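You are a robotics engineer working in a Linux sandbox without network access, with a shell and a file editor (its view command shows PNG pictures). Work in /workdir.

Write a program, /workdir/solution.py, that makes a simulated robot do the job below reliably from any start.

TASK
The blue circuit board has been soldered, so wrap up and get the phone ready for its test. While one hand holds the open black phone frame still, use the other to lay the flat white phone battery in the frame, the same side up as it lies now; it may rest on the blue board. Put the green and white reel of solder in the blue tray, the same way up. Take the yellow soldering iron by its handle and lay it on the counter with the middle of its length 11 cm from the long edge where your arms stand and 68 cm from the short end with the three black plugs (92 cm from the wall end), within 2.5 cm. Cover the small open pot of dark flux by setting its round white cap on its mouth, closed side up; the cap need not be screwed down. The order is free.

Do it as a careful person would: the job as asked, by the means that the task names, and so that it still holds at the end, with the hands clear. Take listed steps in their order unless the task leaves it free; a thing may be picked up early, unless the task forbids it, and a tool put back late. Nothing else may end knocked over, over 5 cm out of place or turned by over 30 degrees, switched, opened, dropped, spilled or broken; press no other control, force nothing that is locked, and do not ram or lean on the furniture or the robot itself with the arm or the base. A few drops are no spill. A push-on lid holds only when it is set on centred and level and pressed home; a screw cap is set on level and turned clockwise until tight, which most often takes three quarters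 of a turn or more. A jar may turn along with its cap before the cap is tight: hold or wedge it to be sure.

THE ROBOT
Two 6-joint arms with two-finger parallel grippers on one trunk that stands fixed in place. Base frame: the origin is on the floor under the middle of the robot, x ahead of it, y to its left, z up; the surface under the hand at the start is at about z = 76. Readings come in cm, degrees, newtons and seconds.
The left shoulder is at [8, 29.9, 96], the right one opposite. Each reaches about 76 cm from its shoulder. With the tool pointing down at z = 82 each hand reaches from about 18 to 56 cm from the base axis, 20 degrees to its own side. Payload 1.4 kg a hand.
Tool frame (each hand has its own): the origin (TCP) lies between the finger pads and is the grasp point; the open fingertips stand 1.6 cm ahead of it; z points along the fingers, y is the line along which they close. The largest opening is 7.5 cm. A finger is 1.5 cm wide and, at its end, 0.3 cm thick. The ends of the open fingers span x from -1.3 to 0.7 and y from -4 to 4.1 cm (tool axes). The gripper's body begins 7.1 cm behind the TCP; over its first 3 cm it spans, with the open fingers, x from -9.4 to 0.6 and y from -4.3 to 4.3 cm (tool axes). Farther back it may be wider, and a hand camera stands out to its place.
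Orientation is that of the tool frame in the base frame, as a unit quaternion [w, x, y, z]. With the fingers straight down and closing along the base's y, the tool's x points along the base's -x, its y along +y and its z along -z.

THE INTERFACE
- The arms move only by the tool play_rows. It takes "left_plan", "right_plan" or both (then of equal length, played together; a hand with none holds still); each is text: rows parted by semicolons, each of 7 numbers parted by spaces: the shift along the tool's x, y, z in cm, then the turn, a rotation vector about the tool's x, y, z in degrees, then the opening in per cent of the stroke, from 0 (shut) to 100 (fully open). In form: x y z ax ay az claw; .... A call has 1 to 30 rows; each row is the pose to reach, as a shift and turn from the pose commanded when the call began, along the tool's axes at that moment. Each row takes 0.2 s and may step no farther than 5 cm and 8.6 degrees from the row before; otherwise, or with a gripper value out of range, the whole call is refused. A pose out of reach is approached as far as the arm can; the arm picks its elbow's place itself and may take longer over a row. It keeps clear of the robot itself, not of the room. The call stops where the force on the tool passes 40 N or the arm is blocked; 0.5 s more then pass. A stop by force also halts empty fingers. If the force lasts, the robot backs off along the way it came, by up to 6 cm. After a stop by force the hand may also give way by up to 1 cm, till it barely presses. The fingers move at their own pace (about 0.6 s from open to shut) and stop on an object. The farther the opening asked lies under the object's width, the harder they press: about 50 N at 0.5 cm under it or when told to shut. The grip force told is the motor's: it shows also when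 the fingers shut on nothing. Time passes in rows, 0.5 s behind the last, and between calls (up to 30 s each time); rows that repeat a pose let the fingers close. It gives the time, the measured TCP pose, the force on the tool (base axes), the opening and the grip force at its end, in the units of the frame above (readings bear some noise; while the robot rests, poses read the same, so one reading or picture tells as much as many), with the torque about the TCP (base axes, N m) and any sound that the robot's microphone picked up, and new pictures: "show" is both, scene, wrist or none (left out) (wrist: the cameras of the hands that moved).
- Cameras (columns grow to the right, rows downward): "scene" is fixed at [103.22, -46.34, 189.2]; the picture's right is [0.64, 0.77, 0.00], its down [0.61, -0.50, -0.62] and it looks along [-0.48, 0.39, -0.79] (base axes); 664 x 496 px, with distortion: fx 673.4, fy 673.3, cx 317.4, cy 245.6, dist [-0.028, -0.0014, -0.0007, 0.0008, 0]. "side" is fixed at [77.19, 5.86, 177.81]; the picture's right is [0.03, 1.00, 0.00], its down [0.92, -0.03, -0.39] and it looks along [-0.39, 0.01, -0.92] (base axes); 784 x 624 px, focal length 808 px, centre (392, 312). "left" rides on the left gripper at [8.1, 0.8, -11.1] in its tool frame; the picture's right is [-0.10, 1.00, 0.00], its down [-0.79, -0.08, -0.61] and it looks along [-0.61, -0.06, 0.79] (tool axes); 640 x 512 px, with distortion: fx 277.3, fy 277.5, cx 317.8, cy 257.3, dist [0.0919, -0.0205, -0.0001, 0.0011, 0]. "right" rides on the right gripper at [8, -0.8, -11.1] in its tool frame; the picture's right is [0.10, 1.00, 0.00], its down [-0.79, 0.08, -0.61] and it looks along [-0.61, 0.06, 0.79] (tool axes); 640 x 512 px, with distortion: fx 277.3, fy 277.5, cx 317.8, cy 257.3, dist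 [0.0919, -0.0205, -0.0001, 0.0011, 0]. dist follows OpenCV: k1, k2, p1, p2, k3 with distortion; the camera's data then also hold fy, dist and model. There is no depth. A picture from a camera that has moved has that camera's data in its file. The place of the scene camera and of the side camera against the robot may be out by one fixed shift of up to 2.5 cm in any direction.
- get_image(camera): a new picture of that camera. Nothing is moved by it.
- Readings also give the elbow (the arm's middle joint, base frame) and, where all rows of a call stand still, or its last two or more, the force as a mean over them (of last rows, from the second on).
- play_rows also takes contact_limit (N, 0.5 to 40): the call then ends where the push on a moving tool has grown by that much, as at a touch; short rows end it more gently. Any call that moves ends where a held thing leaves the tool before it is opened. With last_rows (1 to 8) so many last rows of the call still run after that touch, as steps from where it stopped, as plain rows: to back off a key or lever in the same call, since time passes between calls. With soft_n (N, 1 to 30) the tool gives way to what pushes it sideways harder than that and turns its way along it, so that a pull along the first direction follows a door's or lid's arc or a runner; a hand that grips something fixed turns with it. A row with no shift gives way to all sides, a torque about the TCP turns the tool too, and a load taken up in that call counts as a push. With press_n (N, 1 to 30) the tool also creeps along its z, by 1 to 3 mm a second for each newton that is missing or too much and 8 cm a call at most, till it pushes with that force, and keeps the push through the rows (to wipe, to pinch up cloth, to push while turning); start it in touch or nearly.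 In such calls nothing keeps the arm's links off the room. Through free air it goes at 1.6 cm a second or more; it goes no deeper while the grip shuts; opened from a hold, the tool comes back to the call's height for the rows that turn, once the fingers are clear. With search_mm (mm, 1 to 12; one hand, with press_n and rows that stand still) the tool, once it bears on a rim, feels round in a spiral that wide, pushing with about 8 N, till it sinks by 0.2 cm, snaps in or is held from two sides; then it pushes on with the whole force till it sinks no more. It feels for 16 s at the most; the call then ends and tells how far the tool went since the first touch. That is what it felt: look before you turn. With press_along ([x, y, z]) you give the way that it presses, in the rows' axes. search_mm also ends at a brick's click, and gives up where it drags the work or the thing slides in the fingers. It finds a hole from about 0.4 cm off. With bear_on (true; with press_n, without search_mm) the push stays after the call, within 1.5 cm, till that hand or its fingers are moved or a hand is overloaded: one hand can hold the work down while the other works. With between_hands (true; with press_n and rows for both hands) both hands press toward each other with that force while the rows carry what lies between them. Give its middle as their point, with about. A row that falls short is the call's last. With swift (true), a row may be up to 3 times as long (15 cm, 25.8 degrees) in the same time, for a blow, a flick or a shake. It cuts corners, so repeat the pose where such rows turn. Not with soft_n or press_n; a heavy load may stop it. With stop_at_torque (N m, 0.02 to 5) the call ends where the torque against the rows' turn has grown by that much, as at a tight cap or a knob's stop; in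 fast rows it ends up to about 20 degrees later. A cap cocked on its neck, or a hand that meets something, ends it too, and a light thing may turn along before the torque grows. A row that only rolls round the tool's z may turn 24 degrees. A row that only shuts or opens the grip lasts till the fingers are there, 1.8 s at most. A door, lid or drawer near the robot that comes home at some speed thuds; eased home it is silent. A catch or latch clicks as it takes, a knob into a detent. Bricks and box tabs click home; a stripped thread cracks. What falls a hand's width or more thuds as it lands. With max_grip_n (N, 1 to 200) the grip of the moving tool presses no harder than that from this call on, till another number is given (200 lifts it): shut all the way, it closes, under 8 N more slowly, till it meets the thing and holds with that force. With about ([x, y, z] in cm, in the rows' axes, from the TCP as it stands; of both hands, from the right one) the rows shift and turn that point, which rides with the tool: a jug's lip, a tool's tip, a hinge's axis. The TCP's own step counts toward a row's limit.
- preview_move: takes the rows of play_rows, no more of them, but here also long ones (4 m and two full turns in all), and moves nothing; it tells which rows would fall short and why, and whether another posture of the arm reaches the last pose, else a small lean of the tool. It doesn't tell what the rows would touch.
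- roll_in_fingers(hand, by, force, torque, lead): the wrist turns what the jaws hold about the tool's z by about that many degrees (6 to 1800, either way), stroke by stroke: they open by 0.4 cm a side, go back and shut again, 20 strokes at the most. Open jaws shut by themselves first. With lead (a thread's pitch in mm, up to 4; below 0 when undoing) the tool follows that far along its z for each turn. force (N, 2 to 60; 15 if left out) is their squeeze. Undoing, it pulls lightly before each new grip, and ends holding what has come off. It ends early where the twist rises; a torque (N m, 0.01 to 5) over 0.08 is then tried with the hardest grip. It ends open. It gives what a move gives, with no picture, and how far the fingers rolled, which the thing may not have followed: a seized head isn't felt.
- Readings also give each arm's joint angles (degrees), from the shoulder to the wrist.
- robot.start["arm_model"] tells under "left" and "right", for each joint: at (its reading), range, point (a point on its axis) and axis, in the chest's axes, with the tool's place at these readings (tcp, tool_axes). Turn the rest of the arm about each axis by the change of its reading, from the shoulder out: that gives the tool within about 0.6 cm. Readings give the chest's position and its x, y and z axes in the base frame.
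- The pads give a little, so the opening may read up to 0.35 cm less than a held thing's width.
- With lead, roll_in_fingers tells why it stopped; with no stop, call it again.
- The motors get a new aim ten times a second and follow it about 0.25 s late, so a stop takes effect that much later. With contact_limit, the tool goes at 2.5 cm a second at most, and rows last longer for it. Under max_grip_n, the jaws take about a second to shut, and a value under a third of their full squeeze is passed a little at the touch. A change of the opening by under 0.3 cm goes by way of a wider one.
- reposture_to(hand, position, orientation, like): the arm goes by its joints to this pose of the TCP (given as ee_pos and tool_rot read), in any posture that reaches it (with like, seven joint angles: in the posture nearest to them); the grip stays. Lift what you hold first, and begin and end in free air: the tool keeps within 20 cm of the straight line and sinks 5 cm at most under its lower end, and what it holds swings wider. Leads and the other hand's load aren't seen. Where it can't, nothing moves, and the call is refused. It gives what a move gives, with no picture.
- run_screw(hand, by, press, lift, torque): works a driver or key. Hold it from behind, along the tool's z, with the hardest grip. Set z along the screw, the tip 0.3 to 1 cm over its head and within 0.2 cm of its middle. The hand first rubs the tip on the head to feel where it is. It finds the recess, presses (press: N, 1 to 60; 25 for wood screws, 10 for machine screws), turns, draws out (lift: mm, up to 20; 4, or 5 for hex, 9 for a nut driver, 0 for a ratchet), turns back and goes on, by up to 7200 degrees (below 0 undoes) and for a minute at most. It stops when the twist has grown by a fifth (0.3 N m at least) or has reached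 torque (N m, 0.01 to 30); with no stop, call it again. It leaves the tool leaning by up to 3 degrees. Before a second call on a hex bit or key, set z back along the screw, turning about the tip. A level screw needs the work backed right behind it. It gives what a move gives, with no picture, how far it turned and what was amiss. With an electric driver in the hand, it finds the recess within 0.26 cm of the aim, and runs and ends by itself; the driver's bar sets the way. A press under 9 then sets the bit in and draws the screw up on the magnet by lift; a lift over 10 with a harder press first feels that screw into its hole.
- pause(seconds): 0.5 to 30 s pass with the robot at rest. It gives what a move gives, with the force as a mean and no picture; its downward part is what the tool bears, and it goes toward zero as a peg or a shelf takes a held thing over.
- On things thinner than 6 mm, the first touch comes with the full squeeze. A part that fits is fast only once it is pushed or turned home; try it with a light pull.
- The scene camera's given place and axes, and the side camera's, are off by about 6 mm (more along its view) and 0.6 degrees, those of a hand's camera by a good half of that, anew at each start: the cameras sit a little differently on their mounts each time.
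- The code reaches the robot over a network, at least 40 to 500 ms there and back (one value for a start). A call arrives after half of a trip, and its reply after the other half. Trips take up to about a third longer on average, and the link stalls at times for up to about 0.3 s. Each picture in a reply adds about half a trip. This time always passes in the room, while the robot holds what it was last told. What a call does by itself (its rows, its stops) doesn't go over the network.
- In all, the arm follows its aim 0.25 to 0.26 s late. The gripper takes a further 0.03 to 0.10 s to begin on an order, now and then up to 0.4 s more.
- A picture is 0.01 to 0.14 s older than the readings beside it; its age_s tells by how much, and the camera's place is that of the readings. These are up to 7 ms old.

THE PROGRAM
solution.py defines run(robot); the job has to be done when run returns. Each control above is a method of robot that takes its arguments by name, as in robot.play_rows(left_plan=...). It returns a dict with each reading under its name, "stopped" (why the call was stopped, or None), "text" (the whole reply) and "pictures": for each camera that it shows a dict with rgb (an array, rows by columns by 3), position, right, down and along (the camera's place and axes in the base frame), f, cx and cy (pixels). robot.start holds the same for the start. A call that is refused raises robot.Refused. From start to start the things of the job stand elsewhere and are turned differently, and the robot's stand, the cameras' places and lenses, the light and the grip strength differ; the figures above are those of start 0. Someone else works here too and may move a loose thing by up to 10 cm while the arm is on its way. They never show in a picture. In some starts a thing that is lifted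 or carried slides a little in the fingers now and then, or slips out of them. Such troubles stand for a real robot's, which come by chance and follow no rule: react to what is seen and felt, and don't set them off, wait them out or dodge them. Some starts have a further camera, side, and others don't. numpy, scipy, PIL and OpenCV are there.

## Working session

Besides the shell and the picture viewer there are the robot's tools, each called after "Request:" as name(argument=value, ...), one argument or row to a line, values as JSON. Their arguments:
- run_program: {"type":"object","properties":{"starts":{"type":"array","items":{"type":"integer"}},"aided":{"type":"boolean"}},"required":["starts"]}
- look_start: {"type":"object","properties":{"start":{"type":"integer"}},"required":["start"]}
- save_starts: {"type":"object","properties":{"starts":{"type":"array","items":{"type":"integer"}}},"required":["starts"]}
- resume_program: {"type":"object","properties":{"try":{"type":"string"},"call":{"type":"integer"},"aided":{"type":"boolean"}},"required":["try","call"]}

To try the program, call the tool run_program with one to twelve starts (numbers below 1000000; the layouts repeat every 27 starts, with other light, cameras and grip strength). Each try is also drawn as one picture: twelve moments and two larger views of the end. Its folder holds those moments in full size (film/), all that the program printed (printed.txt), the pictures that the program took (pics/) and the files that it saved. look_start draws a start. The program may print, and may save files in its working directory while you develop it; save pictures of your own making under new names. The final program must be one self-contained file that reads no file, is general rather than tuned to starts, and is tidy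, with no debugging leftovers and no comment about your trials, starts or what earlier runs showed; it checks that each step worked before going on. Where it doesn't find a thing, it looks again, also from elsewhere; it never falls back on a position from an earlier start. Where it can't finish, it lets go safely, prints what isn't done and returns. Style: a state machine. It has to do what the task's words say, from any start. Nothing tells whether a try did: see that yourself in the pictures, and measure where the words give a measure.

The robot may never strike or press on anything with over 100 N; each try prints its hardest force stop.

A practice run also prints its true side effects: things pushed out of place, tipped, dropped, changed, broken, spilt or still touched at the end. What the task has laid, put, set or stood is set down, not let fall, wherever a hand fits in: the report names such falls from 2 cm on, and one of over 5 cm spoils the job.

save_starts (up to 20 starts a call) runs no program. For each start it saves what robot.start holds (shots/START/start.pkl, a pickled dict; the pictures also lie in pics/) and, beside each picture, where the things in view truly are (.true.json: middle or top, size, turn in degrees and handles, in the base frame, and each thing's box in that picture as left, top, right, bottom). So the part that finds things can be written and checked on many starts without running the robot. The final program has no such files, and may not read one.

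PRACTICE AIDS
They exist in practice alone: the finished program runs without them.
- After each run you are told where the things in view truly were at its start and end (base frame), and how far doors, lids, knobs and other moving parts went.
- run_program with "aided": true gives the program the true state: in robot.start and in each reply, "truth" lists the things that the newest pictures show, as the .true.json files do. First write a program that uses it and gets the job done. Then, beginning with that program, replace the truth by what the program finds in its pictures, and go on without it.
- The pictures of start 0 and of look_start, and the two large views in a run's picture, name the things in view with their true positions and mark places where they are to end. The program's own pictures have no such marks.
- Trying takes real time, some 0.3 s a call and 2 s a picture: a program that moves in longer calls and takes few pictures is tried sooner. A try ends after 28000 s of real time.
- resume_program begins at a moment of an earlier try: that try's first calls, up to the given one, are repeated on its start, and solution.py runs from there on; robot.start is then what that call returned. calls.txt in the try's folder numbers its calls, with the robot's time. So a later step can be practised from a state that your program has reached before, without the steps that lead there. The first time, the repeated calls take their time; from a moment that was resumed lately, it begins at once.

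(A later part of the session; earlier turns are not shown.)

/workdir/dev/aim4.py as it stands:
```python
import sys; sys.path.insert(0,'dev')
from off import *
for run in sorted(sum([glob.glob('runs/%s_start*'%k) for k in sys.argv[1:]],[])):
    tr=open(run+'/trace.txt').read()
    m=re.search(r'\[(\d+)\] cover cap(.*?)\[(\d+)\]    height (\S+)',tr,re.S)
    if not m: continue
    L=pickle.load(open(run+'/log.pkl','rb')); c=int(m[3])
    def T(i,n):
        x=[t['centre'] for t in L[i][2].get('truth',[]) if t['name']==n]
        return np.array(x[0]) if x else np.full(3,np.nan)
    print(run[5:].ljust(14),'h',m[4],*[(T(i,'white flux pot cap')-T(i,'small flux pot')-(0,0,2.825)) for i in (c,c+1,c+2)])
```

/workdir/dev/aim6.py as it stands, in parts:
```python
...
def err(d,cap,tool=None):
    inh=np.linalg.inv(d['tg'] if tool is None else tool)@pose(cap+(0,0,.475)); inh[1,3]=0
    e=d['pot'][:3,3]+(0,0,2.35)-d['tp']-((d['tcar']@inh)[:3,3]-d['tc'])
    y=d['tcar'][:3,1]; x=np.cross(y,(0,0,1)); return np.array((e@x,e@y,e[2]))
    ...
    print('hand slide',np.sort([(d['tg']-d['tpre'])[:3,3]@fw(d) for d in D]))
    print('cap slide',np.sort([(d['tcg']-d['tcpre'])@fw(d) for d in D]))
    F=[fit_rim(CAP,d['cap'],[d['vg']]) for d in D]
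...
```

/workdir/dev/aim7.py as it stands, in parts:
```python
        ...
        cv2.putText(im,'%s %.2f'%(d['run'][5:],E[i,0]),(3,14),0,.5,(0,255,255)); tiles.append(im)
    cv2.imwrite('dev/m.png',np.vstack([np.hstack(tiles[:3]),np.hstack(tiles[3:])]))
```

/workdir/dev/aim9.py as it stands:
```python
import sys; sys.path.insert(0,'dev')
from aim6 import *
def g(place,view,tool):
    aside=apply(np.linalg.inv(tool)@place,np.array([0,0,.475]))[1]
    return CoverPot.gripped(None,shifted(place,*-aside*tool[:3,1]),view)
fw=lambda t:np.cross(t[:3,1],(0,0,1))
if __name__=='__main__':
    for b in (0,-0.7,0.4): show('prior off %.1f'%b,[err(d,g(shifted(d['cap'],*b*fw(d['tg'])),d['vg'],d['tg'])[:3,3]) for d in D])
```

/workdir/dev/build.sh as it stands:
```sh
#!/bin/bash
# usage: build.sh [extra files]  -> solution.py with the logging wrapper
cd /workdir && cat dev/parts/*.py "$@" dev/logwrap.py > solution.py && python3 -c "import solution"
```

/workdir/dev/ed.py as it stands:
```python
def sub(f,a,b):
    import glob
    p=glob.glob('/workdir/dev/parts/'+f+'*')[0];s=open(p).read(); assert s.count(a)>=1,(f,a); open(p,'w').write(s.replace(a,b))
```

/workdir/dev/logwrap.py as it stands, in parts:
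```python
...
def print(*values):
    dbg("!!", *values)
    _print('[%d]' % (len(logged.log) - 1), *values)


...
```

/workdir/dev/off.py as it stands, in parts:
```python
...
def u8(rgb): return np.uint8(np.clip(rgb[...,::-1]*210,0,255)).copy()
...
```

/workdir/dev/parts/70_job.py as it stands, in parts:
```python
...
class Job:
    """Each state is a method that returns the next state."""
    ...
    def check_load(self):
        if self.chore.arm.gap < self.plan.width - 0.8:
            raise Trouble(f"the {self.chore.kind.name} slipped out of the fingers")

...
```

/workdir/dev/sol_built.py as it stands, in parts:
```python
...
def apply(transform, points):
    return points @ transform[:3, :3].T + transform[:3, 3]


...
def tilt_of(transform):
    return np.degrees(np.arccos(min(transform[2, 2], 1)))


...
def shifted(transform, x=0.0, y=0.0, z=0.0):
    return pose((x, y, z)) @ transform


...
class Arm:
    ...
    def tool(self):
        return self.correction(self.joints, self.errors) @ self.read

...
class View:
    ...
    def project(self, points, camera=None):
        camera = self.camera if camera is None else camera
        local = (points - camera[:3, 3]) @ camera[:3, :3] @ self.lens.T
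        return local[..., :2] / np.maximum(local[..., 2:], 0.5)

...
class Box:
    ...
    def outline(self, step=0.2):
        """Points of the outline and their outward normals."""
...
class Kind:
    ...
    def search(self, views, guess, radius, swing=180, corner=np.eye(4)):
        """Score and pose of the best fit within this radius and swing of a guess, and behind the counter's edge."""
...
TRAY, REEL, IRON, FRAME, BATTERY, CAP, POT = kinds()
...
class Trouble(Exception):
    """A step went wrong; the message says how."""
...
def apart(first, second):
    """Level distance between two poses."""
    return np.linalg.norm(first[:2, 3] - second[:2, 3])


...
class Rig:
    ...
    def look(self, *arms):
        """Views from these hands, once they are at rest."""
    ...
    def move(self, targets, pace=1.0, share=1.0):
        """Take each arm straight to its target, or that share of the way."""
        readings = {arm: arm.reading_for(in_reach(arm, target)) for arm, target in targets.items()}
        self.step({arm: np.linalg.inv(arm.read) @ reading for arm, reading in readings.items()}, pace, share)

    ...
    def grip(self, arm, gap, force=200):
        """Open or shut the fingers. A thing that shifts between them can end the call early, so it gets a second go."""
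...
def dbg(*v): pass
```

```bash
cd /workdir && cp dev/bak/b20/solution_final.py solution.py; python3 dev/aim4.py 048; for r in runs/048_*; do echo $r $(grep -h "eased\|skid\|dragged\|!!" $r/trace.txt | tail -n +3 | sed 's/  */ /g' | cut -c1-110); done
```

```text
048_start1025  h -0.07 [0.   0.1  0.47] [ 0.    0.   -0.42] [ 0.    0.   -0.42]
048_start1026  h -0.11 [0.1  0.1  0.38] [ 0.    0.   -0.42] [ 0.    0.   -0.42]
048_start1028  h -0.07 [ 0.1  -0.1   0.38] [ 0.    0.   -0.42] [ 0.    0.   -0.42]
048_start1033  h -0.20 [0.   0.2  0.28] [ 0.1   0.3  -0.22] [ 0.1   0.3  -0.22]
048_start37    h -0.18 [0.1  0.1  0.28] [ 0.2   0.2  -0.12] [ 0.2   0.2  -0.12]
048_start38    h -0.09 [0.5  0.   0.17] [ 6.3  -1.3  -4.62] [ 6.3  -1.3  -4.62]
runs/048_start1025 [134] eased 0.10 [136] skid [-0.03 0.04 -0. ] [141] !! hold: a move was stopped: stopped in row 3 (left hand): the held thing left the tool; the commanded p [173] eased 0.11 [175] skid [-0.14 0.02 -0.02] [242] eased 0.13 [244] skid [ 0. -0.03 -0.01] [244] dragged 0.32 0.65
runs/048_start1026 [136] eased 0.04 [138] skid [0.2 0. 0.03] [210] eased 0.03 [212] skid [-0.01 -0.05 -0. ] [212] dragged 0.18 0.58
runs/048_start1028 [126] skid [ 0.01 -0.07 -0.18] [176] eased 0.08 [178] skid [-0.01 0.02 0. ] [244] eased 0.04 [246] skid [-0.09 0.1 -0.01] [246] dragged 0.14 0.44
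runs/048_start1033 [91] !! carry: a move was stopped: stopped in row 6 (right hand): the held thing left the tool; the commanded [117] skid [ 0.04 0.03 -0.06] [162] eased 0.07 [164] skid [ 0.16 -0.05 0. ] [230] eased 0.05 [232] skid [-0.05 -0.11 0.01] [232] dragged 0.14 0.63
runs/048_start37 [107] skid [ 0.08 0. -0.11] [155] eased 0.06 [157] skid [ 0.32 -0.25 0.12] [157] !! grasp: the fingers did not close on the battery [186] eased 0.07 [188] skid [ 0.27 -0.04 0. ] [252] eased 0.06 [254] skid [-0.06 0.11 -0.04] [254] dragged -0.44 0.54
runs/048_start38 [141] eased 0.03 [143] skid [-0.12 -0.11 -0.01] [212] eased 0.01 [214] skid [ 0.04 -0. 0.02] [214] dragged -0.52 0.55 [323] !! Not done: cover the flux pot with its cap
```

```bash
cd /workdir && for s in 38 37; do awk '/locate cap/{f=1} f{print} /nudge cap/{if(f)exit}' runs/048_start$s/trace.txt | grep -v "rise\|here" | cut -c1-120 | awk '!/lower/ || ++n>=8'; done; cp dev/aim5.pkl dev/aim5_old.pkl; python3 dev/aim5.py 048; cat > dev/aim10.py <<'EOF'
import sys; sys.path.insert(0,'dev')
from aim9 import *
tiles=[]
for d in D:
    p=g(d['cap'],d['vg'],d['tg'])
    print(d['run'][5:],'overhead err',err(d,d['cap'][:3,3]),'corrected',err(d,p[:3,3]),'cap slide',d['tcg']-d['tcpre'],'gauge cap',d['cap'][:3,3]+(0,0,.475)-d['tcpre'],'gauge pot',d['pot'][:3,3]+(0,0,2.35)-d['tp'],'raw',d['rawcap'][2,3].round(2),tilt_of(d['rawcap']).round(1))
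    v=d['vg']; im=u8(v.rgb); c=v.project(d['cap'][:3,3]+(0,0,.5)).astype(int)
    im=cv2.resize(im[c[1]-40:c[1]+40,c[0]-53:c[0]+53],None,fx=4,fy=4,interpolation=cv2.INTER_CUBIC)
    o=CAP.body.outline(.4)[0]
    for q_,col in((d['cap'],(0,255,0)),(p,(0,0,255))):
        for z in (0,.87):
            for q in v.project(apply(q_,np.c_[o,np.full(len(o),z)])): cv2.circle(im,tuple(((q-c+(53,40)+.5)*4).astype(int)),1,col,-1)
    cv2.putText(im,d['run'][5:],(3,14),0,.5,(0,255,255)); tiles.append(im)
cv2.imwrite('dev/m.png',np.vstack([np.hstack(tiles[:3]),np.hstack(tiles[3:6])]))
EOF
python3 dev/aim10.py
```

```text
[190] locate cap
[194]    find pot 0.83 [63.97 27.12 76.28] 0.00
[194]    ground pot [ 0.32 -0.03 -0.28] 0.00
[198]    find cap 0.45 [52.42 38.21 76.15] -0.01
[198]    ground cap [ 0.09  0.01 -0.15] 1.61
[198] approach cap
[198]    plan 0.37 heading 0.00 0.00 lean 32.00 roll [0. 0.] width 3.45 offset -0.00 goal [64.29 27.09 80.2 ] -0.01
[201]    confirm cap 0.32 [-0.02  0.03] 0
[201] grasp cap
[209]       lower [-0.07  0.07  0.07] lag 0.00 ang 0.14
[210]       lower [-0.06  0.06  0.07] lag 0.30 ang 0.14
[211]       lower [-0.06  0.06  0.07] lag 0.60 ang 0.14
[211]    height 0.07
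[212]       eased 0.01
[214]       skid [ 0.04 -0.    0.02]
[214]    gap 3.42
[214]    dragged -0.52 0.55
[214] lift cap
[218] carry cap
[220]    confirm pot 0.46 [0.07 0.13] 0
[220] cover cap
[221]       lower [-0.17  0.01  2.75] lag 0.00 ang 0.11
[222]       lower [-0.08  0.02  1.66] lag 0.00 ang 0.35
[223]       lower [-0.1   0.01  1.32] lag 0.00 ang 0.25
[224]       lower [-0.01 -0.04  0.98] lag 0.00 ang 0.37
[225]       lower [-0.06  0.01  0.65] lag 0.00 ang 0.31
[226]       lower [-0.08 -0.01  0.26] lag 0.00 ang 0.60
[227]       lower [-0.   -0.11 -0.09] lag 0.00 ang 0.20
[227]    height -0.09 [-0.35  0.07 -0.73]
[228] nudge cap
[231] locate cap
[235]    find pot 0.46 [64.09 28.17 76.16] 0.00
[235]    ground pot [ 0.18 -0.01 -0.16] 0.00
[239]    find cap 0.69 [50.26 38.45 76.27] 0.02
[239]    ground cap [ 0.13  0.02 -0.27] 3.90
[239] approach cap
[239]    plan 0.39 heading -0.00 -0.00 lean 32.00 roll [0. 0.] width 3.45 offset 0.00 goal [64.26 28.16 80.2 ] 0.02
[242]    confirm cap 0.35 [ 0.11 -0.05] 0
[242] grasp cap
[250]       lower [-0.   -0.03  0.25] lag 0.28 ang 0.20
[251]       lower [-0.01 -0.02  0.24] lag 0.57 ang 0.20
[251]    height 0.24
[252]       eased 0.06
[254]       skid [-0.06  0.11 -0.04]
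[254]    gap 3.41
[254]    dragged -0.44 0.54
[254] lift cap
[258] carry cap
[260]    confirm pot 0.50 [0.11 0.05] 0
[260] cover cap
[261]       lower [0.17 0.06 2.96] lag 0.00 ang 0.43
[262]       lower [ 0.01 -0.    2.14] lag 0.00 ang 0.23
[263]       lower [ 0.01 -0.09  1.22] lag 0.00 ang 0.29
[264]       lower [ 0.01 -0.04  0.88] lag 0.00 ang 0.40
[265]       lower [-0.04 -0.09  0.55] lag 0.00 ang 0.38
[266]       lower [-0.17 -0.02 -0.18] lag 0.00 ang 0.16
[266]    height -0.18 [-0.16  0.16 -0.74]
[267] nudge cap
6
048_start1025 overhead err [0.19 0.01 0.14] corrected [-0.07  0.01  0.13] cap slide [0. 0. 0.] gauge cap [-1.3   0.06 -0.03] gauge pot [-0.9   0.18  0.05] raw 76.28 5.6
048_start1026 overhead err [ 0.19 -0.07  0.02] corrected [ 0.04 -0.07  0.01] cap slide [0. 0. 0.] gauge cap [ 0.8   0.36 -0.03] gauge pot [1.19 0.4  0.05] raw 76.2 3.7
048_start1028 overhead err [ 0.21 -0.07 -0.01] corrected [ 0.1  -0.07 -0.02] cap slide [-0.1  0.1  0. ] gauge cap [ 0.82  0.5  -0.03] gauge pot [1.17 0.45 0.05] raw 76.2 5.8
048_start1033 overhead err [0.07 0.03 0.07] corrected [-0.06  0.03  0.07] cap slide [0. 0. 0.] gauge cap [ 0.55  0.21 -0.03] gauge pot [0.75 0.22 0.05] raw 76.17 3.9
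048_start37 overhead err [-0.07 -0.06  0.04] corrected [ 0.28 -0.06  0.04] cap slide [0.  0.1 0. ] gauge cap [ 0.59 -0.54 -0.03] gauge pot [ 0.67 -0.64  0.05] raw 76.27 3.8
048_start38 overhead err [ 0.16 -0.22 -0.09] corrected [ 0.57 -0.22 -0.08] cap slide [ 0.  -0.1  0. ] gauge cap [ 2.71 -0.78 -0.03] gauge pot [ 2.69 -1.11  0.05] raw 76.15 1.6
```

View /workdir/dev/m.png

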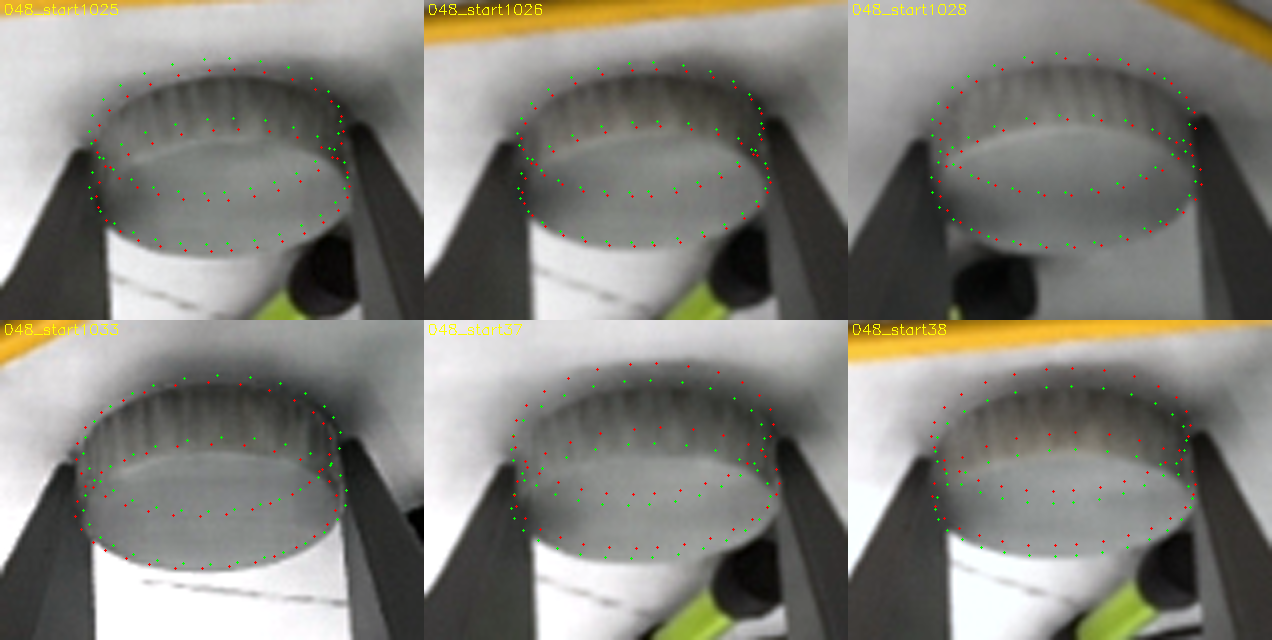

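```bash
cd /workdir && awk '/approach battery/{f=1} f{print} /recover/{if(f)exit}' runs/048_start37/trace.txt | cut -c1-130 | tail -9; grep -l "did not close on the battery" runs/*/trace.txt | wc -l; grep -h -B3 "left the tool" runs/048_start1025/trace.txt | cut -c1-100
cp dev/bak/b20/70_job.py dev/parts/70_job.py && python3 - <<'EOF'
import sys; sys.path.insert(0,'dev')
from ed import sub
sub('70','''        rig.grip(arm, 0, chore.force)
        self.views = rig.look(arm)
        dbg("   gap", arm.gap)  # DBG
''','''        if chore.kind is CAP:  # pressed fingertips would skid as they close, and could drag it from its known place
            rig.move({arm: shifted(arm.tool, z=0.9)})
            dbg("      eased", arm.tool[2, 3] - plan.pick[2, 3] - height)  # DBG
        before = arm.tool
        rig.grip(arm, 0, chore.force)
        self.views = rig.look(arm)
        dbg("      skid", (arm.tool - before)[:3, 3])  # DBG
        dbg("   gap", arm.gap)  # DBG
        if chore.kind is CAP and apart(before, arm.tool) > 0.3:
            raise Trouble("the hand skidded as it closed on the cap")
''')
EOF
sed -n '/def grasp/,/return self.lift/p' dev/parts/70_job.py; cat dev/parts/*.py | grep -v DBG | awk 'length>120'
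```

```text
[152]       lower [0.03 0.15 0.36] lag 0.00 ang 0.42
[153]       lower [0.03 0.1  0.34] lag 0.28 ang 0.36
[154]       lower [0.04 0.09 0.31] lag 0.55 ang 0.36
[154]    height 0.31
[155]       eased 0.06
[157]       skid [ 0.32 -0.25  0.12]
[157]    gap 0.00
[157] !! grasp: the fingers did not close on the battery
[157] recover battery
1
[139]       rise [-0.32 -0.08  0.71]
[140]       rise [ 0.03 -0.15  2.57]
[140] hold battery
[141] !! hold: a move was stopped: stopped in row 3 (left hand): the held thing left the tool; the c
    def grasp(self):
        rig, chore, arm, plan = self.rig, self.chore, self.chore.arm, self.plan
        height = rig.lower(arm, plan.pick, -0.2 if chore.hover else 0.8)
        dbg("   height", height)  # DBG
        if height > 0.7:
            raise Trouble(f"the fingers met something beside the {chore.kind.name}")
        if chore.kind is CAP:  # pressed fingertips would skid as they close, and could drag it from its known place
            rig.move({arm: shifted(arm.tool, z=0.9)})
            dbg("      eased", arm.tool[2, 3] - plan.pick[2, 3] - height)  # DBG
        before = arm.tool
        rig.grip(arm, 0, chore.force)
        self.views = rig.look(arm)
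        dbg("      skid", (arm.tool - before)[:3, 3])  # DBG
        dbg("   gap", arm.gap)  # DBG
        if chore.kind is CAP and apart(before, arm.tool) > 0.3:
            raise Trouble("the hand skidded as it closed on the cap")
        if not plan.width - 0.55 < arm.gap < plan.width + 0.35:
            raise Trouble(f"the fingers did not close on the {chore.kind.name}")
        self.in_hand = np.linalg.inv(arm.tool) @ plan.place
        self.in_hand[1, 3] -= apply(self.in_hand, np.array([0, 0, chore.kind.height / 2]))[1]  # the fingers centre it
        plan.pick = arm.tool
        return self.lift
```

```bash
cd /workdir && python3 - <<'EOF'
import glob,re,numpy as np
np.set_printoptions(precision=2,suppress=True,linewidth=200)
vec=lambda s:np.array([float(v) for v in s.split()])
R=[];N=[]
for f in sorted(glob.glob('runs/01[5-9]_*/trace.txt')+glob.glob('runs/02[0-5]_*/trace.txt')+glob.glob('runs/04[0138]_*/trace.txt')):
    tr=open(f).read(); new=int(f[5:8])>=41; mid=int(f[5:8])==40
    m=re.search(r'cover cap\n(.*?)    height',tr,re.S)
    if not m: continue
    h=np.radians(float(re.findall(r'heading \S+ (\S+)',tr[:m.start()])[-1]))
    rows=[(vec(a),float(b)) for a,b in re.findall(r'lower \[(.*?)\] lag (\S+)',m[1])]
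    off=0.9 if new else 0.5 if mid else 0   # target height over the seat
    for k,(v,lag) in enumerate(rows):
        if v[2]+off<1.4 and v[2]+off>0.62 and k>=3: R.append(v[0]*np.cos(h)+v[1]*np.sin(h))
    if new: N.append(rows[-1][0][0]*np.cos(h)+rows[-1][0][1]*np.sin(h))
R=np.array(R); print(len(R),R.mean(),R.std(),np.sort(R)[:8],np.sort(R)[-8:]); print(np.sort(N))
EOF
```

```text
179 0.008886067944924343 0.09619495221656738 [-0.29 -0.21 -0.19 -0.18 -0.17 -0.17 -0.16 -0.16] [0.16 0.19 0.22 0.25 0.29 0.3  0.34 0.34]
[-0.17 -0.1  -0.06 -0.06 -0.01  0.    0.    0.02  0.02  0.02  0.03  0.04  0.04  0.06  0.09]
```

```bash
cd /workdir && python3 - <<'EOF'
import sys; sys.path.insert(0,'dev')
from ed import sub
sub('70','''        if chore.kind is CAP:  # pressed fingertips would skid as they close, and could drag it from its known place
''','''        if chore.kind is CAP:  # ease off: pressed fingertips skid as they close, and may drag it from its known place
''')
sub('70','''        dbg("   height", height, (np.linalg.inv(self.seat) @ arm.tool)[:3, 3])  # DBG
        self.check_load()
        if height > 0.6:
            raise Trouble("the cap did not come down to the pot")
''','''        self.check_load()
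        if height > 0.6:
            raise Trouble("the cap did not come down to the pot")
        ahead = np.cross(over_rim[:3, 1], (0, 0, 1))  # this way no finger keeps the cap from tipping off
        for _ in range(8):
            if abs((arm.tool - over_rim)[:3, 3] @ ahead) < 0.14:
                break
            rig.move({arm: over_rim}, share=0.6)
            dbg("      centre", (arm.tool - over_rim)[:3, 3])  # DBG
        else:
            raise Trouble("the cap could not be held over the middle of the pot")
        dbg("   height", height, (np.linalg.inv(self.seat) @ arm.tool)[:3, 3])  # DBG
''')
EOF
sed -n '/def cover/,/return self.nudge/p' dev/parts/70_job.py; cat dev/parts/*.py | grep -v DBG | awk 'length>120'; cp dev/parts/*.py dev/bak/b21/
cat > dev/x_cap2.py <<'EOF'


_init = Job.__init__


def _cap_only(self, robot):
    _init(self, robot)
    self.chores = self.chores[3:]


Job.__init__ = _cap_only
Job.review = lambda self: None
EOF
dev/build.sh dev/x_cap2.py && echo built
```

```text
    def cover(self):
        """The cap fits closely, so it is laid on the rim a little to one side, from where a finger slides it home."""
        rig, arm, self.seat, self.low_side = self.rig, self.chore.arm, self.put, 1
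        over_rim = shifted(self.seat @ pose((0.1, 0.18, 0)), z=POT.height - CoverPot.SEAT + 0.45)
        height = rig.lower(arm, over_rim, 0, push=0.2)  # pressed on the rim, the soft arm would creep forward
        self.check_load()
        if height > 0.6:
            raise Trouble("the cap did not come down to the pot")
        ahead = np.cross(over_rim[:3, 1], (0, 0, 1))  # this way no finger keeps the cap from tipping off
        for _ in range(8):
            if abs((arm.tool - over_rim)[:3, 3] @ ahead) < 0.14:
                break
            rig.move({arm: over_rim}, share=0.6)
            dbg("      centre", (arm.tool - over_rim)[:3, 3])  # DBG
        else:
            raise Trouble("the cap could not be held over the middle of the pot")
        dbg("   height", height, (np.linalg.inv(self.seat) @ arm.tool)[:3, 3])  # DBG
        rig.grip(arm, self.plan.width + 0.5)
        self.places[CAP], self.in_hand = self.plan.goal, None
        return self.nudge
built
```

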